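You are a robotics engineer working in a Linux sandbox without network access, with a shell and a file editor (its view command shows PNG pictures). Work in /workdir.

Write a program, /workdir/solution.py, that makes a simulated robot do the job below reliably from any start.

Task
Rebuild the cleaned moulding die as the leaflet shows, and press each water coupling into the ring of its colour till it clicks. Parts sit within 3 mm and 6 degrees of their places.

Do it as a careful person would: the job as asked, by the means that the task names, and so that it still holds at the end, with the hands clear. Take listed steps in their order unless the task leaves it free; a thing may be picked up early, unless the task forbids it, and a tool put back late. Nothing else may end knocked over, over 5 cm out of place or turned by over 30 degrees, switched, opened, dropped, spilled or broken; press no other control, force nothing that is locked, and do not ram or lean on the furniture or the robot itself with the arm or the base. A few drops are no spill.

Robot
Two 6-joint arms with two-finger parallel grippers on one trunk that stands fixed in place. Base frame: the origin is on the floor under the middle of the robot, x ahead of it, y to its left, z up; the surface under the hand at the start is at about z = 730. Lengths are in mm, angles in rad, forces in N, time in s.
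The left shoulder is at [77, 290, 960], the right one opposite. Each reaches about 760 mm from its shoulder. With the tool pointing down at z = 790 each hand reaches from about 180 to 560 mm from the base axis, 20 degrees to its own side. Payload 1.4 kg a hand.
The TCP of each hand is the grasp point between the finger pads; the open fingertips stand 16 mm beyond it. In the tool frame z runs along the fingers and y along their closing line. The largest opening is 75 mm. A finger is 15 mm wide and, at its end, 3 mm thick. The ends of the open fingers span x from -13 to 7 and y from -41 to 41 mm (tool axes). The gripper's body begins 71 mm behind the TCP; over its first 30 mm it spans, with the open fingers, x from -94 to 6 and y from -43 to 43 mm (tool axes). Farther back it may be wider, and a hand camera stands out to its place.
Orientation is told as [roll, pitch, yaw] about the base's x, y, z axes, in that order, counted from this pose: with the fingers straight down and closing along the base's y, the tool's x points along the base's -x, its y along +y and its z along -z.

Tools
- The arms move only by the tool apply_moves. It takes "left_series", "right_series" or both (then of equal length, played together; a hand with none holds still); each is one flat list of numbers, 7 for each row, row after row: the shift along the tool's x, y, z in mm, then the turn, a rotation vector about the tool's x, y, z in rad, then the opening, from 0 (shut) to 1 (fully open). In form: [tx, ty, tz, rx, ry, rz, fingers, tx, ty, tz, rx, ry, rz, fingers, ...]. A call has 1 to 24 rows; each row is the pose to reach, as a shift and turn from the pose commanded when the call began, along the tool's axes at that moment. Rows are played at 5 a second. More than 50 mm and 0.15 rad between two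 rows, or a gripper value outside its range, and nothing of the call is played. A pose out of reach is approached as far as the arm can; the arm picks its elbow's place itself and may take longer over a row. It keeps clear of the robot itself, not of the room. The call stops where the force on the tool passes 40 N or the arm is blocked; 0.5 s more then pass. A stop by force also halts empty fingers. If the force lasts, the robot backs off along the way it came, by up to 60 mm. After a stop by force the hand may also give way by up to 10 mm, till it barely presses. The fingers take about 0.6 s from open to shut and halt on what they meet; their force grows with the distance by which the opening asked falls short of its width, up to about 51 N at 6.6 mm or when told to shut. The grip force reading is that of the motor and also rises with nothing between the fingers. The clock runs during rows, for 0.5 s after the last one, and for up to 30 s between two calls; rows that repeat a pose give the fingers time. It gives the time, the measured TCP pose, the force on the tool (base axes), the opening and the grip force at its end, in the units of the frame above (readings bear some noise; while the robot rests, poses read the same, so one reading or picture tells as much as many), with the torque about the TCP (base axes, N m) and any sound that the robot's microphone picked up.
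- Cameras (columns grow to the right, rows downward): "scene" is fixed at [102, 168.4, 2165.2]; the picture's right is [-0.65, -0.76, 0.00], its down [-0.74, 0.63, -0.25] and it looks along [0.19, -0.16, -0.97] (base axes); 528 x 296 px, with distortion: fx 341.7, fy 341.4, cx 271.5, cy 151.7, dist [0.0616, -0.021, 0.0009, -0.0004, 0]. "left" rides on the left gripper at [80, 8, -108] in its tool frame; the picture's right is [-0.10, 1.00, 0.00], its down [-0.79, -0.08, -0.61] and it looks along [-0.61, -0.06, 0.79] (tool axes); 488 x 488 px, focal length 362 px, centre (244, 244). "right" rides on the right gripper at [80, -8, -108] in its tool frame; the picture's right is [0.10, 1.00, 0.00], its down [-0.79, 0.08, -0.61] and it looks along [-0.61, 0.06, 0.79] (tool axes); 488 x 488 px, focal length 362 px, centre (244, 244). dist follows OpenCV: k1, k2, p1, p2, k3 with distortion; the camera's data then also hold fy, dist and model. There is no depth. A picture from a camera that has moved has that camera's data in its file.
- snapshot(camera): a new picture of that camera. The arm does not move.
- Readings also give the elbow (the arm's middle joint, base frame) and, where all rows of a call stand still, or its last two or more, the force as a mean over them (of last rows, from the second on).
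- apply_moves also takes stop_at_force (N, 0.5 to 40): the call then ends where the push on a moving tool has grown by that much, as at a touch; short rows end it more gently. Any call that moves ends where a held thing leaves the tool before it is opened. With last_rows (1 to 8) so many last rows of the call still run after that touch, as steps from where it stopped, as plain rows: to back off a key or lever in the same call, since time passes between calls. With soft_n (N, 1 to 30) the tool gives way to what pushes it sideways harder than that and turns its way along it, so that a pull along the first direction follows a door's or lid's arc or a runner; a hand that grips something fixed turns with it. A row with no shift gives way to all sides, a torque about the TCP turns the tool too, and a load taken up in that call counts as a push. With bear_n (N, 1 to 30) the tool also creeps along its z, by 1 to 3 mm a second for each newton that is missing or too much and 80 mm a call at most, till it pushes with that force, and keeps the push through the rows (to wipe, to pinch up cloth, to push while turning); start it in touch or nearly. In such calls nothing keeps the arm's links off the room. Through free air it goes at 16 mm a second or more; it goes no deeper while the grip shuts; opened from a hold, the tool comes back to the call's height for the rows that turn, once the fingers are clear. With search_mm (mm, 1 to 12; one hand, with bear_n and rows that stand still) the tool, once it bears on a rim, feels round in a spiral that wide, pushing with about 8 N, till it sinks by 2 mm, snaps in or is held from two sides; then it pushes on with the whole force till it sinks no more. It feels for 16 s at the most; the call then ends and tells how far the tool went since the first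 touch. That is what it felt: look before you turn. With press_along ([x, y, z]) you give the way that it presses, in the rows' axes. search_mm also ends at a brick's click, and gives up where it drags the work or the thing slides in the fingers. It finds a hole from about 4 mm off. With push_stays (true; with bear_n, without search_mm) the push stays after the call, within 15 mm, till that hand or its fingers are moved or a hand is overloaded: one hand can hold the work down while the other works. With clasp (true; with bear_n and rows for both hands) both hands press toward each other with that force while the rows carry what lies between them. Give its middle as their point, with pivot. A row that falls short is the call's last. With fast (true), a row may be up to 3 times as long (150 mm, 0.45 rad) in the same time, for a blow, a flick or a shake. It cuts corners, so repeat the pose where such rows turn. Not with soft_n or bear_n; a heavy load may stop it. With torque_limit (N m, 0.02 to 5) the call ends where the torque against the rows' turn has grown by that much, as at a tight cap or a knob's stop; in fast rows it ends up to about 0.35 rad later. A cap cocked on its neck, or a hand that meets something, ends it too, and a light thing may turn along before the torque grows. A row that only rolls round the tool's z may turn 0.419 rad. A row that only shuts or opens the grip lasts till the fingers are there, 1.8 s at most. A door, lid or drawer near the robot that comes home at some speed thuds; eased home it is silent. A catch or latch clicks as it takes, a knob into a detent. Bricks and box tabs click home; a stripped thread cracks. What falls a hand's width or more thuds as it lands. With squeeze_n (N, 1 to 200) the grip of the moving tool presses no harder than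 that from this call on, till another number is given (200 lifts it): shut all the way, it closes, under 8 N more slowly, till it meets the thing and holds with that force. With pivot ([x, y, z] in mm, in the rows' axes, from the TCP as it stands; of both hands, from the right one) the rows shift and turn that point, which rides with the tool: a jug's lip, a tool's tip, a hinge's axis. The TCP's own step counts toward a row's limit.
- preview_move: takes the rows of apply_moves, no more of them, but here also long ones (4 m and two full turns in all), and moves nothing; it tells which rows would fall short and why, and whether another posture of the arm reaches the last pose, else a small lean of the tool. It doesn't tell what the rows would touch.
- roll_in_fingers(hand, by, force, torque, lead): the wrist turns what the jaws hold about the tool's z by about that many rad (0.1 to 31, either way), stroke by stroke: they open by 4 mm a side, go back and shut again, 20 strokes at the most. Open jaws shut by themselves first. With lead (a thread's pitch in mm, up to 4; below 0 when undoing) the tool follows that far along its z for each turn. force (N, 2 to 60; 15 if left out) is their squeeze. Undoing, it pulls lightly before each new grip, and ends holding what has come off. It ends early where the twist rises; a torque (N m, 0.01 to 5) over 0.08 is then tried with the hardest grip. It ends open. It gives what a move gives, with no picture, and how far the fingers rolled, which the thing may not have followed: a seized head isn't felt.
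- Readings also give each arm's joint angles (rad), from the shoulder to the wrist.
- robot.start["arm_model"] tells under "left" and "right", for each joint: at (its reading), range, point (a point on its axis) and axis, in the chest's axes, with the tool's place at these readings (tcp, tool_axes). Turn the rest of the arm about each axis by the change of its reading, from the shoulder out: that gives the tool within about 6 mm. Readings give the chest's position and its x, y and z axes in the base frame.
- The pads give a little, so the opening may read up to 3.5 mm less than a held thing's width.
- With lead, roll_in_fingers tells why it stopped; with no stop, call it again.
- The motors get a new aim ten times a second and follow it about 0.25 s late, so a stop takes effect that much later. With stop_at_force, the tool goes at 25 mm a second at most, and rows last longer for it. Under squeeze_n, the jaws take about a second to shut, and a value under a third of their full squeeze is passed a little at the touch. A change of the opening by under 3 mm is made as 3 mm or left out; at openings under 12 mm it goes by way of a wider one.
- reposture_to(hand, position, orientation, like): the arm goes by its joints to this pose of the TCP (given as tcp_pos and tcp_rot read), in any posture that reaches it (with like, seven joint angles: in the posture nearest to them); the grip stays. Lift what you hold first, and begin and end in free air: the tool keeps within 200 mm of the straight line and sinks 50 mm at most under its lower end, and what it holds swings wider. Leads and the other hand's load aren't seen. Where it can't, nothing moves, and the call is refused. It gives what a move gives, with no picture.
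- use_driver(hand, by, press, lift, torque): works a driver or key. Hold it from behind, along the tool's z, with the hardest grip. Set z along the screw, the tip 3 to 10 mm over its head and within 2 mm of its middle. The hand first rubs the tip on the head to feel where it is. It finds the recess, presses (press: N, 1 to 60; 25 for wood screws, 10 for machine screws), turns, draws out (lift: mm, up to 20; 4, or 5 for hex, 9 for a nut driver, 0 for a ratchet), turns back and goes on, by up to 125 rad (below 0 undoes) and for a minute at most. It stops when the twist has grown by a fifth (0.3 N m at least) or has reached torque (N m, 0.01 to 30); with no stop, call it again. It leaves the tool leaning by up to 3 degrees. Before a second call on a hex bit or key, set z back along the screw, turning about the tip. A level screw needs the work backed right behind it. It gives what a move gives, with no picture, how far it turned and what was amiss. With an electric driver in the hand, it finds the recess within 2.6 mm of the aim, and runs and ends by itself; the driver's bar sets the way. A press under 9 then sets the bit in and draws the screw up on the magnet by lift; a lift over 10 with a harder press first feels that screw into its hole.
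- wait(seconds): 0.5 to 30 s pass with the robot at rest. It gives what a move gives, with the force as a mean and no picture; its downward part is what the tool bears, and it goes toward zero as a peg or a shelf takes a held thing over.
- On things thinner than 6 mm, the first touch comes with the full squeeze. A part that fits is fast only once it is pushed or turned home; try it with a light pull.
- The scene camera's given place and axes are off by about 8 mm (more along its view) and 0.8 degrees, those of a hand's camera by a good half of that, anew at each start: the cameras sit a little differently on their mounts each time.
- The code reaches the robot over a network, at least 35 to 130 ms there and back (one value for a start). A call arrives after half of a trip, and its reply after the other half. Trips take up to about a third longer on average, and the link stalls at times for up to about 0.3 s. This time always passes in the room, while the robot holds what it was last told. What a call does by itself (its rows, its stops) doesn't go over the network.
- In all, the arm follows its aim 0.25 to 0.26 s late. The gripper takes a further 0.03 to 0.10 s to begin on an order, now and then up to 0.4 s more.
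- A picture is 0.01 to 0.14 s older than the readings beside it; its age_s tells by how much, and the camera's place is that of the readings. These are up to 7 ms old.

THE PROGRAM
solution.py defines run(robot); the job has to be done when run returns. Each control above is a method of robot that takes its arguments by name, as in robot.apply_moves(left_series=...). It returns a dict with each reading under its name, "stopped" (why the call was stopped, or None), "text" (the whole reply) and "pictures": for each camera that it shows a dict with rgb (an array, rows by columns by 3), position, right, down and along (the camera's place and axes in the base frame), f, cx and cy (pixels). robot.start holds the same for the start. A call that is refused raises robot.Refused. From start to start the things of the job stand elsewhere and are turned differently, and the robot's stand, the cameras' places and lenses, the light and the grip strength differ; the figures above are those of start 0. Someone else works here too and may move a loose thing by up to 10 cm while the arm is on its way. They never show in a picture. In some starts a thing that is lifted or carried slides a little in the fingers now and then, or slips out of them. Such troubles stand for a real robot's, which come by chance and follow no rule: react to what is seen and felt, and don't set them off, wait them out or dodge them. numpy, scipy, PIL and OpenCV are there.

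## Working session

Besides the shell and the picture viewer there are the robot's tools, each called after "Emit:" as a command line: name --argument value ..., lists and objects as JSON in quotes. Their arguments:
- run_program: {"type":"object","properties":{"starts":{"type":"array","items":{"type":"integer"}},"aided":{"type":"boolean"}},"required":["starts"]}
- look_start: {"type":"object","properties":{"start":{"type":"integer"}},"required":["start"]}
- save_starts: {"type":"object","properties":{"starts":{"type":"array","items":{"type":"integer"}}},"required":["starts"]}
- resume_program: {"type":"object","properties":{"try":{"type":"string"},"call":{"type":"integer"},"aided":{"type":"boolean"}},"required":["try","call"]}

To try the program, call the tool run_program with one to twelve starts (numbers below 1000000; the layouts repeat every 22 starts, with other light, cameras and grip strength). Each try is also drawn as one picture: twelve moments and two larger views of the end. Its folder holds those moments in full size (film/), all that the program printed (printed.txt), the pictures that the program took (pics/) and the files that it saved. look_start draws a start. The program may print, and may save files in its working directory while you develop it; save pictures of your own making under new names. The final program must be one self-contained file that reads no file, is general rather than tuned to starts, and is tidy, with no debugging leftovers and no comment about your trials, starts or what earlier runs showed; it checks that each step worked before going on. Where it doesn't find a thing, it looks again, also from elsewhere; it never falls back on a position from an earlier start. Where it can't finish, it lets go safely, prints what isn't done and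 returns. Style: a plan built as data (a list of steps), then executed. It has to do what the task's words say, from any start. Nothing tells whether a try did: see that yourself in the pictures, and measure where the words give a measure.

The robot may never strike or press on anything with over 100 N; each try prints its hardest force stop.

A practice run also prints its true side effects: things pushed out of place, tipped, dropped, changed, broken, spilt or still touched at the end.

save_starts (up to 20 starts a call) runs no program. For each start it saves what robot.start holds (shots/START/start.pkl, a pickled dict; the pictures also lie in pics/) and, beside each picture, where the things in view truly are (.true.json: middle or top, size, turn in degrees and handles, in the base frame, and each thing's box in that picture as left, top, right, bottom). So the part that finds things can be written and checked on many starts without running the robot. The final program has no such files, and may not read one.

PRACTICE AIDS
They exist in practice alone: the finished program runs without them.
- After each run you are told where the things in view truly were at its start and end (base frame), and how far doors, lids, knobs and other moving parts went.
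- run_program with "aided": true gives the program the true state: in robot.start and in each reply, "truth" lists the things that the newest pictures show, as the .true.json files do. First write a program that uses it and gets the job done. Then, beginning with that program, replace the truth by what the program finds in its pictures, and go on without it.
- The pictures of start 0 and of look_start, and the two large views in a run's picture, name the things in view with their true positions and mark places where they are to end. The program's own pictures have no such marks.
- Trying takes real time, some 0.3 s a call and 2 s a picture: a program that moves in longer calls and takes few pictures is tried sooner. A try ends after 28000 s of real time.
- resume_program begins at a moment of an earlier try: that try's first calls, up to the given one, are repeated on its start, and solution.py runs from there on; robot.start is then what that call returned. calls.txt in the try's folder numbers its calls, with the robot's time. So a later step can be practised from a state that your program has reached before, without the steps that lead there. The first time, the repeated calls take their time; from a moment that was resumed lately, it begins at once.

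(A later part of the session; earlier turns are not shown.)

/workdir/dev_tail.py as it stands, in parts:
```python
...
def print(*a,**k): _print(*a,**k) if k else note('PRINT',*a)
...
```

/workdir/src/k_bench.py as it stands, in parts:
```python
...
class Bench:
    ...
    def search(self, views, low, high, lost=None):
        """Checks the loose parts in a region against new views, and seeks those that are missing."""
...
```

```bash
cd /workdir && cat > an10.py <<'E'
import re,numpy as np,sys
vec=lambda s:np.array(s.split(),float)
R=[];P=[];SE=[]
for s,lim in ((1,1170),(2,1900),(3,260),(5,980),(6,1360)):
    L=[l for l in open(f'runs/017_start{s}/log.txt') if (m:=re.match(r'\[(\d+)',l)) and int(m[1])<lim]
    for i,l in enumerate(L):
        if 'settled' in l: SE.append([np.hypot(*vec(re.search(r'settled \[(.*?)\]',l)[1])[:2]),int(l.split()[-1])])
        if 'crept' in l:
            m=vec(re.search(r'miss \[(.*?)\]',l)[1]);nx=''.join(L[i+1:i+4])
            if 'brought' in L[i-1]:
                lean=float(re.search(r'lean (\S+)',L[i-1])[1])
                if 'grip' in L[i+1] or lean>.7: continue
                pm=re.search(r'push \S+ miss \[(.*?)\] F \[(.*?)\]',L[i+1]);ok=not pm or vec(pm[1])[2]>-1.5 and 'FEEL' not in L[i+2]+L[i+3] or abs(vec(pm[2])[2])<1
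                R.append([*m,ok,lean])
            else: P.append(m)
R=np.array(R);r=np.hypot(R[:,0],R[:,1]);print(len(R),R.mean(0).round(2),R.std(0).round(2))
for a,b in ((0,.5),(.5,.8),(.8,1.2),(1.2,1.6),(1.6,9)): k=(r>=a)&(r<b);print(a,b,k.sum(),R[k,3].mean().round(2))
P=np.array(P);print('picks',len(P),P.mean(0).round(2),P.std(0).round(2),np.percentile(np.hypot(P[:,0],P[:,1]),[50,80,95,100]).round(1));SE=np.array(SE);print(np.percentile(SE[:,0],[50,80,95]),np.bincount(SE[:,1].astype(int)))
E
python3 an10.py; grep -h -B3 'something is in' runs/017_start2/log.txt runs/018_start4/log.txt runs/018_start19/log.txt | grep 'crept\|settled\|PRINT' | cut -c1-130; grep -h TAKE runs/018_start4/log.txt runs/018_start19/log.txt | cut -c1-170
```

```text
69 [-0.02 -0.09 -0.67  0.67  0.12] [0.8  0.79 1.34 0.47 0.19]
0 0.5 17 0.53
0.5 0.8 19 0.74
0.8 1.2 15 0.53
1.2 1.6 8 0.88
1.6 9 10 0.8
picks 96 [-0.37 -0.05 -0.21] [1.1  0.53 0.82] [0.6 1.1 2.9 4.8]
[0.70710678 1.04403065 1.71383612] [  0   0 109  56  52]
[232 362s]   settled [0.7 -0.2 -0.1] calls 4
[241 370s]   crept to [115.2 207.0 1.2] miss [-3.7 0.1 -2.0] F [0.5 0.1 -0.1]
[241 370s] PRINT something is in the way at the brass insert
[310 538s]   settled [-2.1 -0.5 -2.4] calls 4
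[319 545s]   crept to [70.7 -234.5 -2.0] miss [2.3 0.5 -3.6] F [-2.5 -1.0 3.4]
[319 545s] PRINT something is in the way at the blue water coupling
[286 463s]   settled [1.0 0.2 1.0] calls 3
[295 471s]   crept to [176.4 -189.5 -0.3] miss [2.4 1.2 3.7] F [-1.7 -0.8 1.5]
[295 471s] PRINT something is in the way at the thick guide pillar
[153 206s]  TAKE lock block [-104.7 -350.0 -20.3] up1.00 right risk 1.66 lean -0.26 roll +0.00 w32+9 held [-3.0 0.0 8.5] -> [-165.0 -30.0 -20.1] 1
[187 283s]  TAKE lock block [-165.6 -31.4 -20.2] up1.00 left risk 0.78 lean -0.01 roll -0.00 w32+9 held [1.0 0.0 21.0] -> [0.0 108.0 -0.1] 1
[299 498s]  TAKE blue water coupling [71.8 -234.4 -16.9] up1.00 right risk 2.72 lean +0.25 roll -0.09 w17+9 held [1.5 0.0 15.2] -> [-150.0 -30.0 -16.0] 1
[347 584s]  TAKE blue water coupling [71.0 -234.0 -15.4] up1.00 right risk 2.70 lean +0.13 roll +0.00 w17+9 held [0.6 0.0 12.0] -> [-150.0 -90.0 -16.0] 1
[147 194s]  TAKE blue water coupling [-20.1 -259.9 -14.0] up1.00 left risk 1.11 lean -0.26 roll +0.00 w17+9 held [-0.5 0.0 13.7] -> [58.0 60.0 7.0] 1
[276 429s]  TAKE thick guide pillar [181.5 -184.6 -7.0] up1.00 right risk 1.84 lean +0.66 roll -0.00 w20+9 held [-1.2 0.0 9.2] -> [-56.0 108.0 16.0] 1
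[324 512s]  TAKE thick guide pillar [181.5 -185.0 -6.4] up1.00 right risk 1.84 lean +0.65 roll +0.00 w20+9 held [-1.2 0.0 9.2] -> [-56.0 108.0 16.0] 1
```

```bash
cd /workdir; cat exp2.py | head -40; cat exp3.py | head -40; ls runs | sed 's/_start.*//' | uniq | tr '\n' ' '; ls runs/00[3-9]_*/*.pkl runs/01[0-4]_start[012]/*.pkl | tr '\n' ' '
```

```text
import pickle,time
np.set_printoptions(precision=1,suppress=True,linewidth=170)
LOG=[]
class A:
    def __init__(s,robot,side):
        s.robot=robot;s.side=side;s.r=robot.start;s.chain=Chain(robot.start,side);s.cmd=s.read;s.qc=s.q;s.tag=''
    @property
    def read(s): return frame(Rotation.from_euler('xyz',s.r[s.side+'_tcp_rot']).as_matrix()@DOWN,s.r[s.side+'_tcp_pos'])
    @property
    def q(s): return s.chain.inverse(s.read)
    def rec(s): LOG.append(dict(side=s.side,tag=s.tag,qc=s.qc,cmd=s.cmd,read=s.read,q=s.q,ja=np.array(s.r[s.side+'_joint angles']),F=np.array(s.r[s.side+'_wrist_force']),t=s.r['time'],text=s.r['text']))
    def play(s,qs,g=1,**kw):
        qs=np.array(qs)
        while len(qs):
            part,qs=qs[:24],qs[24:];rel=inv(s.cmd)@s.chain.forward(part)
            s.r=s.robot.apply_moves(**{s.side+'_series':np.c_[rel[:,:3,3],turn_of(rel[:,:3,:3]),[g]*len(rel)].ravel().tolist()},**kw)
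            s.qc=part[-1];s.cmd=s.chain.forward(s.qc)
        s.rec()
    def go(s,q,hold=2):
        n=int(np.abs(q-s.qc).max()/.05)+1;s.play(list(np.linspace(s.qc,q,n+1)[1:])+[q]*hold)
    def line(s,d,pace): 
        n=max(1,int(round(norm(d)/pace)));return s.chain.inverse(shifted(s.cmd,np.arange(1,n+1)[:,None]/n*d))
    def tremble(s): s.play(s.qc+np.repeat(np.linspace(1,0,10)*(-1.0)**np.arange(10),2)[:,None]*TR)
    def repost(s,T):
        s.r=s.robot.reposture_to(hand=s.side,position=T[:3,3].tolist(),orientation=Rotation.from_matrix(T[:3,:3]@DOWN).as_euler('xyz').tolist());s.cmd=T;s.qc=s.chain.inverse(T);s.rec()
TR=0.018*np.array([0.6,1,-1,1,1,1])
def run(robot):
    for side,sg in (('left',1),('right',-1)):
        a=A(robot,side)
        for lean,p in ((0,[360,sg*80,900]),(.9,[430,sg*60,900])):
            q0=a.chain.inverse(frame(tool_axes(-sg*.6,lean),p));a.tag='go';a.go(q0)
            a.tag='wait';a.r=robot.wait(seconds=1);a.rec()
            a.tag='tremble';a.tremble()
            a.tag='down3';a.play(a.line(-24*EZ,3));a.tag='rest';a.play([a.qc]*2);a.play([a.qc]*5)
            a.tag='up3';a.play(a.line(24*EZ,3));a.tag='rest';a.play([a.qc]*2)
            a.tag='tremble';a.tremble()
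            a.tag='step'
            for k in range(12): a.play(a.line(-2*EZ,2))
            a.tag='stepup'
            for k in range(12): a.play(a.line(2*EZ,2))
import pickle,time
np.set_printoptions(precision=1,suppress=True,linewidth=170,formatter=dict(float=lambda x:f'{x:5.1f}'))
def run(robot):
    f=open('log.txt','w');P=[];rng=np.random.default_rng(1);t0=time.time()
    for side,sg in (('left',1),('right',-1)):
        a=Arm(robot,side,np.eye(4))
        def go(T): a.play([*a.way(a.posture,a.cal.joints(T),30),a.cal.joints(T)])
        for lean,p in ((0,[400,sg*60,885]),(.9,[430,sg*60,900]),(0.1,[300,sg*300,885])):
            T=frame(tool_axes(-sg*.6,lean),p);go(T);print(side,'go',a.miss(TIPS),file=f)
            for k in range(2):
                a.settle(T,TIPS);print(side,'settled',a.miss(TIPS),file=f);M=[]
                for z in range(1,8): a.creep(shifted(T,-2.9*z*EZ),TIPS);M.append(a.miss(TIPS))
                print(np.array(M).T,file=f)
                a.slide(T);print(' up',a.miss(TIPS),file=f);a.trim*=0
            a.tremble();a.slide(shifted(T,-20*EZ),3);print(' down',a.miss(TIPS),file=f);a.slide(T)
        T=frame(tool_axes(-sg*.3,0),[330,sg*150,900]);go(T);n=0
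        while n<330 and side=='right' or n<60:
            p=np.array([rng.uniform(150,380),-sg*rng.uniform(-330,260),rng.uniform(750,900)])
            G=frame(tool_axes(a.radial(p)+rng.uniform(-1.9,1.9),rng.uniform(-.6,1.1),rng.uniform(-.2,.2)),p);q=a.cal.joints(G)
            if a.chain.margin(q)<.03: continue
            n+=1;t=robot.preview_move(**a.rows(np.linspace(a.command,q,9)[1:]))['text'];P.append((side,q,t))
        print('real',time.time()-t0,file=f)
        go(frame(tool_axes(0.5*sg,.1),[280,470*sg,930]))
    pickle.dump((robot.start,P),open('prev.pkl','wb'))
002 003 004 005 006 007 008 009 010 011 012 013 014 015 016 017 018 runs/003_start0/log.pkl runs/004_start0/log.pkl runs/005_start0/views.pkl runs/006_start0/survey.pkl runs/007_start0/cal.pkl runs/007_start1/cal.pkl runs/007_start2/cal.pkl runs/007_start3/cal.pkl runs/009_start0/survey.pkl runs/010_start1/survey.pkl runs/010_start2/survey.pkl runs/012_start0/ck0_153.pkl runs/012_start0/ck3_197.pkl runs/012_start0/recs.pkl runs/013_start1/log.pkl runs/014_start2/prev.pkl 
```

```bash
cd /workdir; ls; wc -l src/*.py; cat mk.sh; cat dev_tail.py
```

```text
__pycache__
an10.py
an2.py
an3.py
an4.py
an5.py
an6.py
an7.py
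an8.py
an9.py
cache
cal0.txt
calib_run.py
dev_tail.py
dv.py
ed.py
evald.py
exp1.py
exp2.py
exp3.py
exp4.py
fing.py
fing2.py
fitgen.py
lay.py
lg.py
meanpics.pkl
mk.sh
mounts.pkl
o1
o2
old
p1
p2
pics
probe.py
prof.py
recal.py
runs
shots
sig.txt
solution.py
src
start0
survey_run.py
t1.py
t2.py
t3.py
t4.py
t5.py
t6.py
t7.py
tl.py
top.txt
truth.pkl
truthfit.py
v
  106 src/a_geom.py
  149 src/b_arm.py
  213 src/c_solids.py
   46 src/d_bench.py
   37 src/d_parts.py
   61 src/e_hand.py
  178 src/f_view.py
   59 src/g_fit.py
  113 src/g_votes.py
  154 src/g_wsearch.py
  223 src/h_arm.py
   45 src/i_look.py
  193 src/j_grips.py
  121 src/k_bench.py
  347 src/l_job.py
 2045 total
#!/bin/sh
# [LIMIT=secs] [EXP=file] mk.sh 'ONLY list|{start:list}' 'RESUME path'
cd /workdir; { cat src/[a-w]_*.py; echo; echo "ONLY=${1:-None};RESUME=${2:-None};LIMIT=${LIMIT:-2700}"; cat sig.txt dev_tail.py $EXP; } > solution.py; python3 -m py_compile solution.py && (python3 -m pyflakes solution.py 2>/dev/null | head)


# ===== dev tail
import pickle,time,glob,traceback,re
np.set_printoptions(precision=1,suppress=True,linewidth=200,formatter=dict(float=lambda x:f'{x:.1f}'))
LOG=open('log.txt','w');SHEET=[];RECS=[];ST=dict(call=0,t=0,pic=0,tag='',job=None,step=0,truth=None);T0=time.time()
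_print=print
def print(*a,**k): _print(*a,**k) if k else note('PRINT',*a)
def note(*a): print(f"[{ST['call']} {ST['t']:.0f}s]",*a,file=LOG,flush=True)
class Spy:
    def __init__(s,r): s.r=r;s.start=r.start;s.Refused=r.Refused
    def __getattr__(s,n):
        def f(**k):
            if time.time()-T0>LIMIT: raise TimeoutError('LIMIT')
            ST['call']+=1;r=getattr(s.r,n)(**k);ST['t']=r.get('time',ST['t'])
            if n=='snapshot': ST['pic']=ST['call'];ST['truth']=r.get('truth')
            t=r['text']
            if n=='preview_move':
                if 'fall short' in t: note('PREVIEW',t[:260].replace('\n',' '))
            elif r.get('stopped') or re.search('click|thud|sound|reach|crack',t): note('TEXT',n,r.get('stopped'),'|',' '.join(l for l in t.split('\n') if not re.match('(left|right)_|chest|time',l))[:300])
            ST['last']=r if n!='preview_move' and n!='snapshot' else ST.get('last')
            return r
        return f
def _crop(v,c,size,k):
    z=unit(c-v.eye);x=unit(cross(z,v.camera[:3,1]));y=cross(z,x);t=(np.arange(int(size*k))-size*k/2)/k
    im=cv2.remap(v.rgb,v.project(c+t[None,:,None]*x+t[:,None,None]*y).astype(np.float32),None,cv2.INTER_CUBIC)
    return (255*(im/255.)**.7).astype(np.uint8),lambda Q:np.c_[(d:=(Q-v.eye)*(norm(c-v.eye)/((Q-v.eye)@z))[:,None])@x,d@y]*k+size*k/2
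def shot(thing,view,text):
    size=max(60,2.6*thing.shape.reach);im,to=_crop(view,thing.middle,size,160/size);im=cv2.resize(im,(160,160))
    for p in np.rint(to(thing.outline(view.eye)[0][::2])).astype(int):
        if 0<=p[0]<160 and 0<=p[1]<160: im[p[1],p[0]]=(0,255,0)
    cv2.putText(im,text,(2,11),0,.38,(255,255,0));SHEET.append(im)
def wrapf(owner,name,after=None,before=None):
    f=owner[name] if isinstance(owner,dict) else getattr(owner,name)
    def g(*a,**k):
        b=before(*a,**k) if before else None
        r=f(*a,**k)
        if after: after(r,b,*a,**k)
        return r
    if isinstance(owner,dict): owner[name]=g
    else: setattr(owner,name,g)
def die_at():
    d=np.mean([inv(a.cal.foot(a.cal.x))[:2,3] for a in ST['job'].arms],0);return np.r_[np.round((d-[28,20])/50)*50+[28,20],773]
def versus(name,pose):
    T=[(norm(np.array(t['centre'])-die_at()-pose[:3,3]),i) for i,t in enumerate(ST['truth'] or []) if t['name']==name]
    if not T: return ''
    t=ST['truth'][min(T)[1]];e=pose[:3,3]-(np.array(t['centre'])-die_at());h=unit(-ST['job'].active.tool[:3,0]*[1,1,0])
    return f"ERR {np.array([e@h,e@cross(EZ,h),e[2]])} tilt {np.degrees(np.arccos(np.clip(pose[2,2],-1,1))):.0f}/{t['tilt']}"
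def _bf(r,b,thing,view,*a):
    name=next(n for n,s in SHAPES.items() if s is thing.shape);W=ST['job'].active.tool@r[0] if ST['tag']=='hand' else r[0]
    d=difference(r[0],thing.pose);note('  fit',ST['tag'],'pic',ST['pic'],f'share {r[1]:.2f}','d',d[:3],np.degrees(d[3:]),'at',r[0][:3,3],versus(name,W));shot(Thing(thing.shape,r[0]),view,f"{ST['pic']} {ST['tag']} {r[1]:.2f}")
    RECS.append(dict(tag=ST['tag'],pic=ST['pic'],camera=view.camera,prior=thing.pose,fit=r[0],share=r[1],name=next(n for n,s in SHAPES.items() if s is thing.shape),side=ST['job'].active.side,gap=ST['job'].active.gap,mount=ST['job'].active.cal.mount(),truth=ST['truth'],tool=ST['job'].active.tool,die=die_at()))
wrapf(globals(),'two_fits',lambda r,*a:_bf((r[1] if r[1][1]>max(r[0][1]+.15,.62) else r[0]) if ST['tag']=='hand' else max(r,key=lambda f:f[1]),*a))
for _o,_n,_t in ((Bench,'confirm','see'),(Load,'measure','hand')): wrapf(_o,_n,before=lambda *a,_t=_t,**k:ST.update(tag=_t))
wrapf(Bench,'align',lambda r,b,s,v,rough,bl:ST['job'].explored and note('  align',rough,r[0],'moved',apply(v.camera@inv(b),g:=v.ground([244,200],0) if v.eye[2]>40 else v.eye)-g),lambda s,v,*a:v.camera)
wrapf(Arm,'settle',lambda r,b,s,tool,p:note('  settled',s.miss(p),'calls',ST['call']-b),lambda *a:ST['call'])
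wrapf(Arm,'creep',lambda r,b,s,tool,p:note('  crept to',tool[:3,3],'miss',s.miss(p),'F',s.reading('wrist_force')))
wrapf(Arm,'feel',lambda r,b,s,f:note('  FEEL moved',s.tool[:3,3]-b[:3,3],' '.join(l for l in s.reply['text'].split('\n') if not re.match('(left|right)_|chest|time',l))[:300]),lambda s,f:s.tool)
wrapf(Arm,'grip',lambda r,b,s,o,*a,**k:note('  grip',round(o,1),'gap',s.gap,'N',s.reading('grip_force'),'miss',s.miss(TIPS)))
wrapf(Arm,'play',lambda r,b,s,p,force=None,**k:force is not None and force<b-2.9 and force!=0 and note('  push',round(force,1),'miss',s.miss(TIPS),'F',s.reading('wrist_force'),'click' in r),lambda s,*a,**k:s.force)
wrapf(Arm,'go',lambda r,*a,**k:r or note('  NO ROUTE',a[2][:3,3]))
wrapf(Job,'enter',lambda r,b,s,arm,load,tool,place:note('  enter',r,'tip xy off',(apply(arm.tool,load.tip)-apply(tool,load.tip))[:2],'depth',round(place.mouth-apply(arm.tool,load.tip)[2],1),'F',arm.reading('wrist_force')))
wrapf(Job,'take',lambda r,*a:note(' took',bool(r)),lambda s,p,m:note(' TAKE',p.name,p.middle,f"up{p.pose[2,2]:.2f} {m.arm.side} risk {m.risk:.2f} lean {np.arcsin(-m.tool[2,0]):+.2f} roll {m.tool[2,1]:+.2f} w{m.width:.0f}+{m.play:.0f} held",m.held[:3,3],'->',m.place.pose[:3,3],round(m.place.pose[2,2])))
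wrapf(Job,'bring',lambda r,b,s,arm,load,place:note('  brought',r[0].pose[:3,3],f'lean {np.arcsin(-r[1][2,0]):+.2f}','early',round((r[1]@load.held)[2,3]-r[0].pose[2,3],1)))
wrapf(Job,'search_near',lambda r,b,s,arm,lost:note(' SEARCHED',lost.name,lost.middle,'new',[(p.name,p.middle.round(1).tolist(),round(float(p.pose[2,2]),2),round(float(p.merit),2)) for p in s.bench.loose if p not in b],'missing',s.bench.missing()),lambda s,*a:list(s.bench.loose))
def dump(job):
    T=lambda L:[(t.name,t.pose,2*t.shape.half) for t in L];b=job.bench
    return dict(step=ST['step'],call=ST['call'],t=ST['t'],loose=T(b.loose),fitted=T(b.fitted),furn=T(b.furniture),active=job.active and job.active.side,start={k:v for k,v in ST['start'].items()},
        arms=[dict(cal={k:v for k,v in vars(a.cal).items() if k!='chain'},gain=a.lens.gain,**{k:v for k,v in vars(a).items() if k not in('robot','cal','chain','lens','reply')}) for a in job.arms])
def restore(robot,c):
    now=robot.start;robot.start=c['start'];ST['start']=c['start'];job=Job(robot);b=job.bench;b.furniture=[Thing(Box(z,'grey'),p,n) for n,p,z in c['furn']];b.ground=b.ground.plus(b.furniture)
    b.loose,b.fitted=([Thing(SHAPES[n],p,n) for n,p,z in c[k]] for k in('loose','fitted'));job.explored=True;job.active=None
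    for a,d in zip(job.arms,c['arms']):
        d=dict(d);vars(a.cal).update(d.pop('cal'));a.lens.gain=d.pop('gain');vars(a).update(d);a.reply=now if 'left_tcp_pos' in now else robot.wait(seconds=.5)
        if a.side==c['active']: job.active=a
    ST.update(step=c['step'],call=c['call']);return job
def run(robot):
    ST['id']=SIG.get(tuple(np.round(robot.start['right_tcp_pos'],1))) if 'right_tcp_pos' in robot.start else None;only=ONLY.get(ST['id'],ONLY.get('else')) if isinstance(ONLY,dict) else ONLY
    robot=Spy(robot);res=[]
    try:
        if RESUME: job=ST['job']=restore(robot,pickle.load(open(RESUME,'rb')))
        else:
            ST['start']=dict(robot.start);job=ST['job']=Job(robot);job.survey()
            note('found',len(job.bench.loose),[(p.name,p.middle.round().tolist(),round(float(p.merit),2)) for p in job.bench.loose if p.merit<.66],'real',round(time.time()-T0))
        for i,step in enumerate(PLAN):
            if i<ST['step'] or only and i not in only: continue
            ST['step']=i;pickle.dump(dump(job),open(f"ck{i}_{ST['call']}.pkl",'wb'));note('STEP',i,step.name,step.x,step.y,'real',round(time.time()-T0))
            d=job.fit(step);res.append('+' if d else f'[{i}]');note('RESULT',d)
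        job.park()
    except Exception:
        note(traceback.format_exc());_print(traceback.format_exc()[-400:])
    _print(''.join(res),'real',round(time.time()-T0),'cpu',round(time.process_time()),'MB',__import__('resource').getrusage(0).ru_maxrss//1024)
    S=SHEET+[np.zeros((160,160,3),np.uint8)]*(-len(SHEET)%10)
    for k in range(0,len(S),60): cv2.imwrite(f'sheet{k//60}.jpg',np.vstack([np.hstack(S[i:i+10]) for i in range(k,min(k+60,len(S)),10)])[...,::-1])
    pickle.dump(RECS,open('recs.pkl','wb'))
```

```bash
cd /workdir; cat src/h_arm.py src/l_job.py
```

```text
# -------------------------------------------------------------- moving an arm

ROWS_PER_CALL = 24
FRICTION = 1e-3 * np.array([4, 10.5, 9, 7, 3, 4])        # rad, by which the joints trail their command
TREMBLE = 0.018 * np.array([0.6, 1, -1, 1, 1, 1])      # rad, a little more than the joints stick


class Trouble(Exception):
    """A step did not go as planned."""


class Stopped(Trouble):
    """An arm did not get where it was told to go."""


def trunk_room(tools, shoulder):
    """How far the hand, at frames in the base frame, stays from the robot's cross-beam and its own foot."""
    points = apply(tools, [[0, 0, 0], [-44, 0, -70], [-44, 0, -220], [80, 0, -108]])
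    beam = np.hypot(np.maximum(points[..., 0] - 145, 0), points[..., 2] - 840) - [72, 96, 126, 48]
    return np.minimum(beam, norm(points[..., :2] - shoulder[:2]) - [135, 160, 150, 100]).min(-1)


class Arm:
    """One arm, moved in world coordinates through its calibration."""

    def __init__(self, robot, side, base):
        self.robot, self.side, self.sign = robot, side, 1 if side == "left" else -1
        self.reply, self.chain = robot.start, Chain(robot.start, side)
        picture = robot.start["pictures"][side]
        self.lens = Lens(picture)
        self.cal = Calibration(self.chain, inv(self.read) @ picture_frame(picture), base)
        self.posture = self.command = self.q            # where the joints should be, and what they are told
        self.trim, self.trend = np.zeros(6), np.zeros(6)
        self.force, self.point = 0.0, np.zeros(3)       # the upward force (N) that a point of the tool exerts
        self.opening, self.in_step, self.refused = OPENING, True, []

    def reading(self, name):
        return np.array(self.reply[f"{self.side}_{name}"], float)

    @property
    def read(self):
        return frame(Rotation.from_euler("xyz", self.reading("tcp_rot")).as_matrix() @ DOWN, self.reading("tcp_pos"))

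    @property
    def q(self):
        return self.chain.inverse(self.read)

    @property
    def gap(self):
        return float(self.reading("finger_gap"))

    @property
    def empty(self):
        return self.gap < 3

    @property
    def tool(self):
        return self.cal.tool(self.q, self.trend)

    @property
    def aim(self):
        """Where the tool was last told to be."""
        return self.cal.tool(self.posture)

    @property
    def foot(self):
        return apply(self.cal.foot(self.cal.x), self.chain.shoulder)

    def radial(self, point):
        return np.arctan2(*(point - self.foot).T[1::-1])

    def rows(self, commands):
        moves = inv(self.chain.forward(self.command)) @ self.chain.forward(commands)
        turns = turn_of(moves[:, :3, :3])
        for before, after in zip(turns, turns[1:]):
            if norm(after - before) > np.pi:
                after -= 2 * np.pi * unit(after)
        table = np.c_[moves[:, :3, 3], turns, np.full(len(moves), self.opening / OPENING)]
        return {f"{self.side}_series": table.ravel().tolist()}

    def play(self, postures, force=None, shake=None, **options):
        """Goes through joint postures, one a row, while the force changes evenly; gives the replies' text.

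        Each joint is told more by what friction and force take from it.
        """
        postures, force, text = np.asarray(postures), self.force if force is None else force, ""
        trends = np.array(list(itertools.accumulate(np.diff([self.posture, *postures], axis=0) / 0.002,
                                                    lambda trend, step: np.clip(trend + step, -1, 1), initial=self.trend)))
        forces = np.linspace(self.force, force, len(postures) + 1)[1:, None]
        commands = postures + self.trim + forces * self.chain.give(postures, self.point)
        commands += trends[1:] * FRICTION if shake is None else shake
        self.force, self.posture, self.trend = force, postures[-1], trends[-1] * (shake is None)
        while len(commands):
            count = max(1, (np.abs(commands[:ROWS_PER_CALL] - self.command).sum(1) < 2.5).cumprod().sum())
            self.reply = self.robot.apply_moves(**self.rows(commands[:count]), **options)
            self.command, commands, text = commands[count - 1], commands[count:], text + self.reply["text"]
            if self.reply["stopped"] or "out of reach" in self.reply["text"]:
                self.lose_command()
                raise Stopped(f"the {self.side} arm: {self.reply['stopped'] or 'fell short'}")
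        if self.opening == 0 and self.empty:
            raise Trouble(f"the {self.side} hand is empty")
        return text

    def lose_command(self):
        """After the robot has moved by itself, the measured pose has to stand in for the commanded one."""
        self.posture = self.command = self.q
        self.force, self.trim, self.trend, self.in_step = 0.0, np.zeros(6), np.zeros(6), False

    def regain_command(self):
        tool = self.chain.forward(self.command)
        with contextlib.suppress(self.robot.Refused):
            self.reply = self.robot.reposture_to(
                hand=self.side, position=tool[:3, 3].tolist(), like=self.reading("joint angles").tolist(),
                orientation=Rotation.from_matrix(tool[:3, :3] @ DOWN).as_euler("xyz").tolist())
            self.in_step = True

    def way(self, start, end, pace):
        """Postures along a line in joint space, at most pace mm apart."""
        ends = self.chain.forward(np.linspace(start, end, 9))
        moves = difference(ends[1:], ends[:-1])
        count = 8 * max(norm(moves[:, :3]).max() / pace, norm(moves[:, 3:]).max() / 0.12)
        return np.linspace(start, end, int(max(count, np.abs(end - start).max() / 0.13)) + 2)[1:]

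    def line(self, start, end, pace):
        """Postures along a straight line between two frames."""
        move = difference(end, start)
        count = int(max(norm(move[:3]) / pace, norm(move[3:]) / 0.08)) + 1
        return self.cal.joints(nudged(start, np.arange(1, count + 1)[:, None] / count * move))

    def slide(self, tool, pace=5.0, force=None, **options):
        """Moves along a straight line."""
        return self.play(self.line(self.aim, tool, pace), force, **options)

    def go(self, tool, heights, load=np.zeros((0, 3))):
        """Travels to a frame over whatever stands in the way; False if no way is found."""
        if not self.in_step:
            self.regain_command()
        for start, up, *across, down in itertools.islice(self.routes(tool, heights, load), 5):
            postures = [*self.line(start, up, 20)]
            for q in self.cal.joints(np.array(across)):
                postures += [postures[-1], *self.way(postures[-1], q, 25 if len(load) else 40)]
            postures += [postures[-1]] * 2 + [*self.line(across[-1], down, 15)] + [self.cal.joints(down)] * 2
            some = np.array(postures)[np.linspace(0, len(postures) - 1, 20).astype(int)]
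            if "fall short" not in self.robot.preview_move(**self.rows(some))["text"]:
                self.trim = np.zeros(6)
                with contextlib.suppress(Stopped):
                    self.play(postures)
                    return True
                break
        self.refused.append(tool)
        return False

    def tremble(self):
        """Comes to rest with a dying shake, which frees the joints from their friction."""
        swings = np.repeat(np.linspace(1, 0, 10) * (-1.0) ** np.arange(10), 2)
        self.play([self.posture] * len(swings), shake=swings[:, None] * TREMBLE)

    def miss(self, point):
        """What a point of the tool lacks of being where it should be."""
        return apply(self.aim, point) - apply(self.tool, point)

    def make_up(self, nudge):
        """Tells the joints that much more from now on."""
        self.trim = self.trim + self.cal.joints(nudged(self.aim, nudge)) - self.cal.joints(self.aim)

    def settle(self, tool, point):
        """Brings a point of the tool to rest where this frame has it."""
        self.slide(tool, 10)
        for _ in range(3):
            self.tremble()
            if norm(self.miss(point) * [1, 1, 0.2]) < 1.2:
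                break
            self.make_up(0.7 * difference(self.aim, self.tool))

    def creep(self, tool, point):
        """Moves along a straight line in small steps, and steers a point of the tool along it."""
        for posture in self.line(self.aim, tool, 3):
            self.play([posture])
            self.make_up(np.r_[np.clip(0.45 * self.miss(point), -1, 1), 0, 0, 0])

    def feel(self, force):
        """Lets the robot feel downwards for a hole, and push in."""
        self.reply = self.robot.apply_moves(**self.rows(np.array([self.command] * 2)), bear_n=force, search_mm=5,
                                            press_along=(-self.read[2, :3]).tolist())
        self.lose_command()

    def grip(self, opening, rows=4, **options):
        self.opening = float(np.clip(opening, 0, OPENING))
        return self.play([self.posture] * rows, **options)

    def look(self):
        picture = self.robot.snapshot(camera=self.side)["pictures"][self.side]
        mount = self.cal.mount()
        view = View(picture["rgb"], self.lens, self.tool @ mount, self.lens.free(mount, self.gap))
        view.readings = self.q, self.trend
        return view

    def can_reach(self, tools, least=0.05):
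        """Whether the joints have room at these frames, the hand is clear of the robot and none was refused."""
        room = trunk_room(inv(self.cal.foot(self.cal.x)) @ tools, self.chain.shoulder)
        good = (self.cal.margin(tools) > least) & (room > 0)
        close = good & (room < 60)
        if close.any():
            good[close] = trunk_room(self.chain.forward(self.cal.joints(tools[close])), self.chain.shoulder) > 0
        for refused in self.refused if least > 0 else []:
            good &= (norm(tools[:, :3, 3] - refused[:3, 3]) > 60) | ((tools[:, :3, :3] * refused[:3, :3]).sum((1, 2)) < 2.9)
        return good

    def routes(self, tool, heights, load):
        """Yields frames to pass on the way to a frame: up, across and down, no higher than needed."""
        start, points = self.aim, np.vstack([hand_points(max(self.opening, self.gap), self.cal.mount()), load])
        heights, bearing = heights.grown(8), (self.radial(start[:3, 3]) + self.radial(tool[:3, 3])) / 2
        middle = frame(tool_axes(bearing, 0.15), self.foot + 330 * (turn(bearing * EZ) @ EX))
        for level in (-20, 5, 30, 50, 70, 90, 110, 135, 160):
            up, over = (shifted(T, max(level - T[2, 3], 0) * EZ) for T in (start, tool))
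            middle[2, 3] = max(level, 100)
            for across in ([up, over], [up, middle, over]):
                corners = self.cal.joints(np.array(across))
                passed = self.cal.tool(np.vstack([np.linspace(a, b, 50) for a, b in zip(corners, corners[1:])]))
                if self.can_reach(passed[3:], 0.0).all() and heights.headroom(apply(passed, points)).min() > 13:
                    yield [start, *across, tool]


# -------------------------------------------------------------------- the job

@dataclass(frozen=True)
class Step:
    """A part goes depth mm deep into the hole at (x, y), whose mouth is at the given height."""

    name: str
    x: float
    y: float
    depth: float
    mouth: float = 0.0
    click: bool = False


PLAN = [*(Step(f"{metal} insert", 0, y, 16) for metal, y in (("copper", 60), ("steel", 0), ("brass", -60))),
        *(Step("short core pin", -12, y, 15, 14) for y in (-60, 0, 60)),
        *(Step("tall core pin", 12, y, 15, 14) for y in (-60, 0, 60)),
        *(Step("lock block", 0, y, 15) for y in (108, -108)),
        Step("sprue bush", -54, 0, 18),
        *(Step(f"{colour} water coupling", x, y, 12, click=True) for colour, x, y in RINGS),
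        *(Step("thick guide pillar" if r > 8 else "guide pillar", x, y, 20) for x, y, r in PILLAR_HOLES)]

# Views of the die that calibrate an arm: distance, heading, lean and roll of the hand.
FIRST_LOOKS = [(400, 0.3, 0.3, 0), (300, 1.1, 0.1, 0.25), (280, 0.5, 0.55, 0), (290, -0.8, 0.1, -0.3),
               (270, -0.5, 0.5, 0.3), (280, 0.2, -0.15, 0), (280, 1.0, 0.3, -0.35)]
BENCH_AREA = [-226, -540], [250, 540]
TIPS = np.array([1.0, 0, 10])


def unexplored():
    """Heights that allow for anything on the bench and for the leaflet behind it."""
    x, y = (corner + np.arange(size) for corner, size in zip(Heights.CORNER, Heights.SIZE))
    leaflet = np.minimum(TABLE + (x[:, None] - 115) * 1.96, 230) * (np.abs(y) < 330)
    return Heights(np.maximum(45, leaflet).astype(np.float32))


class Job:
    def __init__(self, robot):
        self.base = frame(p=[-428, -20, TABLE - BENCH_HEIGHT])
        self.arms = [Arm(robot, side, self.base) for side in ("left", "right")]
        self.bench, self.active, self.views = Bench([step.name for step in PLAN]), self.arms[1], []
        self.explored = False

    # Getting about

    def heights(self, without=None):
        return self.bench.heights(without) if self.explored else unexplored()

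    def park(self):
        arm, self.active = self.active, None
        if arm:
            arm.go(arm.cal.base @ frame(tool_axes(0.5 * arm.sign, 0.1), [280, 470 * arm.sign, 930]), self.heights())

    def go(self, arm, tool, load=None):
        """Moves an arm to a frame, with the other one out of its way; False if no way is found."""
        if self.active is not arm:
            self.park()
        self.active = arm
        return arm.go(tool, self.heights(load.part), load.points) if load else arm.go(tool, self.heights())

    # Looking

    def calibrate(self, arm):
        """Learns from pictures of the die where the arm and its camera truly are."""
        arm.cal.base, views, target = self.base, [], 15 * arm.sign * EY
        for distance, heading, lean, roll in FIRST_LOOKS * 2:
            if len(arm.cal.samples) == len(FIRST_LOOKS):
                break
            tools = viewpoints(arm, target, distance + steps(-40, 40, 40), self.heights(), steps(-0.2, 0.6, 0.1),
                               [roll * arm.sign], 30 if views else 45)
            wanted = tool_axes(arm.radial(target) + heading * arm.sign, lean, roll * arm.sign)
            unlike = norm(turn_of(tools[:, :3, :3] @ wanted.T))
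            unlike += np.abs(norm(apply(tools, arm.cal.mount()[:3, 3]) - target) - distance) / 200
            if not any(self.go(arm, tool) for tool in tools[np.argsort(unlike)[:4]]):
                continue
            view = arm.look()
            guess, covariance = view.camera, find_die(view)
            if covariance is None:
                continue
            if not self.views + views:
                error, spot = view.camera @ inv(guess), view.ground(view.lens.centre, 0)
                arm.cal.base = (frame(turn(turn_of(error[:3, :3]) * EZ), spot)
                                @ frame(p=-apply(inv(error), spot) * [1, 1, 0]) @ self.base)
            arm.cal.learn(*view.readings, view.camera, covariance)
            views.append(view)
        if len(views) < 4:
            raise Trouble(f"the {arm.side} camera does not find the die")
        fingers = View(np.mean([view.rgb for view in views], 0), arm.lens, arm.cal.mount(), np.full(arm.lens.size, 255, np.uint8))
        covariance = align_camera(fingers, finger_outline(), (8, 5, 3, 2, 2), (3, 0.01))[2]
        arm.cal.learn_mount(fingers.camera, covariance)
        self.base = arm.cal.foot(arm.cal.x)
        return views

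    def look_over(self, arm, x, y, count, distances):
        """Pictures of the bench at these spots, from many sides."""
        spots = np.c_[x, y, 0 * x]
        spots[:, 2] = self.bench.ground.at(spots) + 10
        tools = viewpoints(arm, spots[::len(spots) // 35 + 1], distances, self.heights())
        return [self.bench.look(arm) for tool in tour(arm, tools, spots, self.bench.heights(), count) if self.go(arm, tool)]

    def look_over_side(self, arm):
        x, y = combinations(np.arange(-220, 215, 30), np.arange(-30, 520, 30) * arm.sign)
        beside = (np.abs(x) > 80) | (np.abs(y) > 130) | self.explored
        arm.opening = OPENING
        return self.look_over(arm, x[beside], y[beside], 12, [270, 340])

    def survey(self):
        """Calibrates both arms and finds all the parts."""
        for arm in self.arms:
            views = self.calibrate(arm)
            views += self.look_over_side(arm)
            arm.cal.local = np.eye(4)
            for view in views:
                view.camera = arm.cal.tool(*view.readings) @ arm.cal.mount()
                self.bench.align(view, False, self.bench.things())
            balance(views)
            self.views += views
        bench = self.bench
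        bench.furniture = find_furniture(self.views)
        bench.ground = bench.ground.plus(bench.furniture)
        bench.search(self.views, *BENCH_AREA)
        self.explored, self.views = True, []

    def search_near(self, arm, lost, reach=130):
        """Looks afresh at the bench round a part that is no longer as it was, and finds again what is missing."""
        bench, spot = self.bench, lost.middle[:2]
        x, y = combinations(*[c + steps(-reach, reach, 26) for c in spot])
        near = (np.hypot(x - spot[0], y - spot[1]) < reach) & (x > -230) & (x < 215)
        arm.opening = OPENING
        views = self.look_over(arm, x[near], y[near], 7, [220, 290])
        bench.loose.remove(lost)
        bench.search(views, np.maximum(spot - reach - 20, [-230, -600]), spot + reach + 20, lost)

    def search_all(self):
        """Looks over the whole bench again."""
        views = [view for arm in self.arms for view in self.look_over_side(arm)]
        self.bench.search(views, *BENCH_AREA)

    # Carrying

    def clear_above(self, arm, tool, direction, least, load=None):
        """The nearest frame back along a direction at which the hand can shake without touching anything."""
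        points = hand_points(arm.opening, arm.cal.mount())
        points = np.vstack([hand_points(load.width, arm.cal.mount()), load.points]) if load else points
        tools = shifted(tool, steps(least, least + 90, 3)[:, None] * direction)
        clear = self.heights(load and load.part).grown(6).headroom(apply(tools, points)) > 9
        return tools[clear.argmax() if clear.any() else -1]

    def back_off(self, arm, load=None):
        """Draws the hand up after a stop."""
        with contextlib.suppress(Trouble):
            arm.slide(self.clear_above(arm, arm.aim, way_out(arm.aim), 25, load), 6)

    def take(self, part, move):
        """Picks a part up; None if it turns out not to be as the move assumes."""
        arm, before = move.arm, part.pose
        arm.opening = min(move.width + 2 * move.play, OPENING)
        hover = self.clear_above(arm, move.tool, way_out(move.tool), 25)
        if not self.go(arm, hover):
            return None
        if not self.bench.confirm(part, self.bench.look(arm)):
            self.search_near(arm, part)
            return None
        if norm(difference(part.pose, before) * [1, 1, 1, 20, 20, 20]) > 3.5:
            return None
        hover, tool = part.pose @ inv(before) @ np.array([hover, move.tool])
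        arm.settle(hover, TIPS)
        arm.creep(tool, TIPS)
        if norm(arm.miss(TIPS)) > 4:
            raise Trouble(f"something is in the way at the {part.name}")
        shift = apply(inv(arm.tool), part.middle) - move.held[:3, 3]
        load = Load(part, shifted(move.held, shift * [1, 0, 1]), move.width)
        arm.grip(0, 3)
        if not -4.5 < arm.gap - move.width < 2.5:
            raise Trouble(f"the grip on the {part.name} is not as it should be")
        arm.point, load.rise = load.held[:3, 3], hover[2, 3] - tool[2, 3]
        return load

    def choose_put(self, arm, load, places, room):
        """The place and the tool's frame there that suit the way a part is held; it may be let go early."""
        grips, options = Grips([load.held], [load.width], [0]), [(np.inf, None, None)]
        for place in places:
            i, early = combinations(np.arange(len(place.poses)), [0, 1.5, 3] + [5, 8] * (place.depth > 0))
            poses = shifted(place.poses[i], early[:, None] * EZ)
            tools = poses @ inv(load.held)
            risks = rate(arm, poses, grips, room)[0][:, 0] + place.putting(grips)[i, 0] + 0.12 * early
            risks += 0.15 * np.abs(arm.cal.joints(tools) - arm.posture).max(1)
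            options.append((risks.min(), place, tools[risks.argmin()]))
        return min(options, key=lambda option: option[0])[1:]

    def bring(self, arm, load, place):
        """Brings a part to rest just above a place, or else above any free one: (the place, the tool's frame there)."""
        room, part, looked = self.bench.room(load.part), load.part, False
        for tries_left in range(5, -1, -1):
            place, tool = self.choose_put(arm, load, [place] if place else [], room)
            if not place:
                place, tool = self.choose_put(arm, load, stages(part.shape, self.bench.things(part)), room)
            if not place:
                break
            hover = self.clear_above(arm, tool, EZ, place.depth + 13, load)
            off = difference(hover, arm.tool)
            if looked and (norm(off[:2]) < 5 and norm(off[3:]) < 0.08 or not tries_left):
                arm.settle(hover, load.tip)
                return place, tool
            if looked and norm(off[:2]) < 15 and norm(off[3:]) < 0.2:
                arm.slide(shifted(hover, max(arm.aim[2, 3] - hover[2, 3], 0) * EZ))
            elif not self.go(arm, shifted(hover, max(70 - (hover @ arm.cal.mount())[2, 3], 0) * EZ), load):
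                looked = False
                continue
            load.measure(arm, self.bench.look(arm, load))
            looked = True
        raise Trouble(f"no place for the {part.name} as it is held")

    def enter(self, arm, load, tool, place):
        """Feels a part into a hole, till the tool is as low as this frame has it; whether it got there."""
        def short():
            return apply(arm.tool, load.tip)[2] - bottom

        bottom, light = apply(tool, load.tip)[2], arm.force
        arm.creep(shifted(tool, (place.mouth + 1 - bottom) * EZ), load.tip)
        arm.slide(shifted(tool, max(place.mouth - 7 - bottom, 0) * EZ), 2)
        if short() < place.mouth - bottom - 4:
            arm.slide(shifted(tool, -EZ), 3)
        if short() > 1:
            arm.play([arm.posture] * 4, light - 3.5)
        if short() > 2:
            arm.play([arm.posture] * 2, light)
            arm.feel(10)
        if short() > 2:
            load.measure(arm, self.bench.look(arm, load))
        return short() < 2 and (arm.tool @ load.held)[2, 2] > 0.994

    def press(self, arm):
        """Pushes straight down, harder and harder, till it clicks."""
        clicked = False
        for force in (8, 14, 20, 26, 32):
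            clicked = clicked or "click" in arm.play([arm.posture] * 4, -force)
        arm.play([arm.posture] * 10, 0.0)
        return clicked

    def put(self, arm, load, place, click):
        """Puts a part down and lets go: the place that it went to, or None if it is still in the hand."""
        wanted, part = place, load.part
        place, tool = self.bring(arm, load, place)
        if place.slack or not place.depth:
            arm.creep(tool, load.tip)
        elif click and place is wanted:
            if not self.enter(arm, load, shifted(tool, (place.depth - 7) * EZ), place):
                raise Trouble(f"the {part.name} does not go in")
            self.press(arm)
        elif not self.enter(arm, load, tool, place):
            raise Trouble(f"the {part.name} does not go in")
        if place.depth and not place.slack:
            arm.trim = np.zeros(6)
            arm.play([arm.q] * 2, 0.0)
        else:
            arm.play([arm.posture] * 2, 0.0)
        part.pose = frame((place.pose if place.slack else tool @ load.held)[:3, :3], place.pose[:3, 3])
        arm.grip(load.width + 10, 3)
        self.back_off(arm)
        return place

    def carry(self, part, move, click=False):
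        """Takes a part and puts it down: the place that it went to, or None."""
        arm = move.arm
        try:
            load = self.take(part, move)
        except Trouble as trouble:
            print(trouble)
            arm.grip(move.width + 2 * move.play)
            self.back_off(arm)
            self.search_near(arm, part)
            return None
        if not load:
            return None
        pick = arm.aim
        for place in [move.place] * 3 + [None] * 2:
            try:
                arm.play([arm.posture] * 2, weight(part.shape))
                arm.slide(shifted(arm.aim, load.rise * EZ), 6)
                return self.put(arm, load, place, click)
            except Trouble as trouble:
                print(trouble)
                if arm.empty:
                    break
        else:
            with contextlib.suppress(Trouble):
                self.go(arm, self.clear_above(arm, pick, EZ, 5, load), load)
        part.pose, arm.force = arm.tool @ load.held, 0.0
        arm.grip(load.width + 10)
        self.back_off(arm)
        self.search_near(arm, part)
        return None

    # The steps

    def seat(self, step):
        """The place at which a step's part belongs; a pin's hole is where its insert has come to lie."""
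        shape, spot = SHAPES[step.name], np.array([step.x, step.y, step.mouth], float)
        for part in self.bench.fitted:
            for x, y, _ in getattr(part.shape, "holes", ()):
                off = apply(part.pose, [x, y, part.shape.half[2]]) - spot
                spot += np.clip(off, -0.5, 0.5) * [0.6, 0.6, 0] * (norm(off) < 5)
        return Place(shape, frame(p=spot + (shape.half[2] - step.depth) * EZ), step.depth)

    def choose_move(self, name, seat):
        """The part of this name that is easiest to bring to a seat, and its first move."""
        bench, options = self.bench, []
        for staged in (False, True):
            for part in [part for part in bench.loose if part.name == name]:
                between = stages(part.shape, bench.things(part)) if staged else []
                move = first_move(self.arms, part, [seat], between, bench.room(part))
                options += [(part, move)] if move else []
            if any(move.risk < 1.7 for _, move in options):
                break
        return min(options, key=lambda option: option[1].risk, default=(None, None))

    def fit(self, step):
        """Carries out one step; whether its part is seen in its place."""
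        bench, seat, searched = self.bench, self.seat(step), False
        for arm in self.arms:
            arm.refused.clear()
        for _ in range(12):
            part, move = self.choose_move(step.name, seat)
            if not move:
                if searched or step.name not in bench.missing():
                    return False
                searched = True
                self.search_all()
                continue
            place = self.carry(part, move, step.click and move.place is seat)
            if place and not bench.confirm(part, bench.look(move.arm), place):
                self.search_near(move.arm, part)
            if bench.accept(step.name, seat):
                return True
        return False


def run(robot):
    job = Job(robot)
    job.survey()
    for step in PLAN:
        if not job.fit(step):
            print("not done:", step.name)
    job.park()
```

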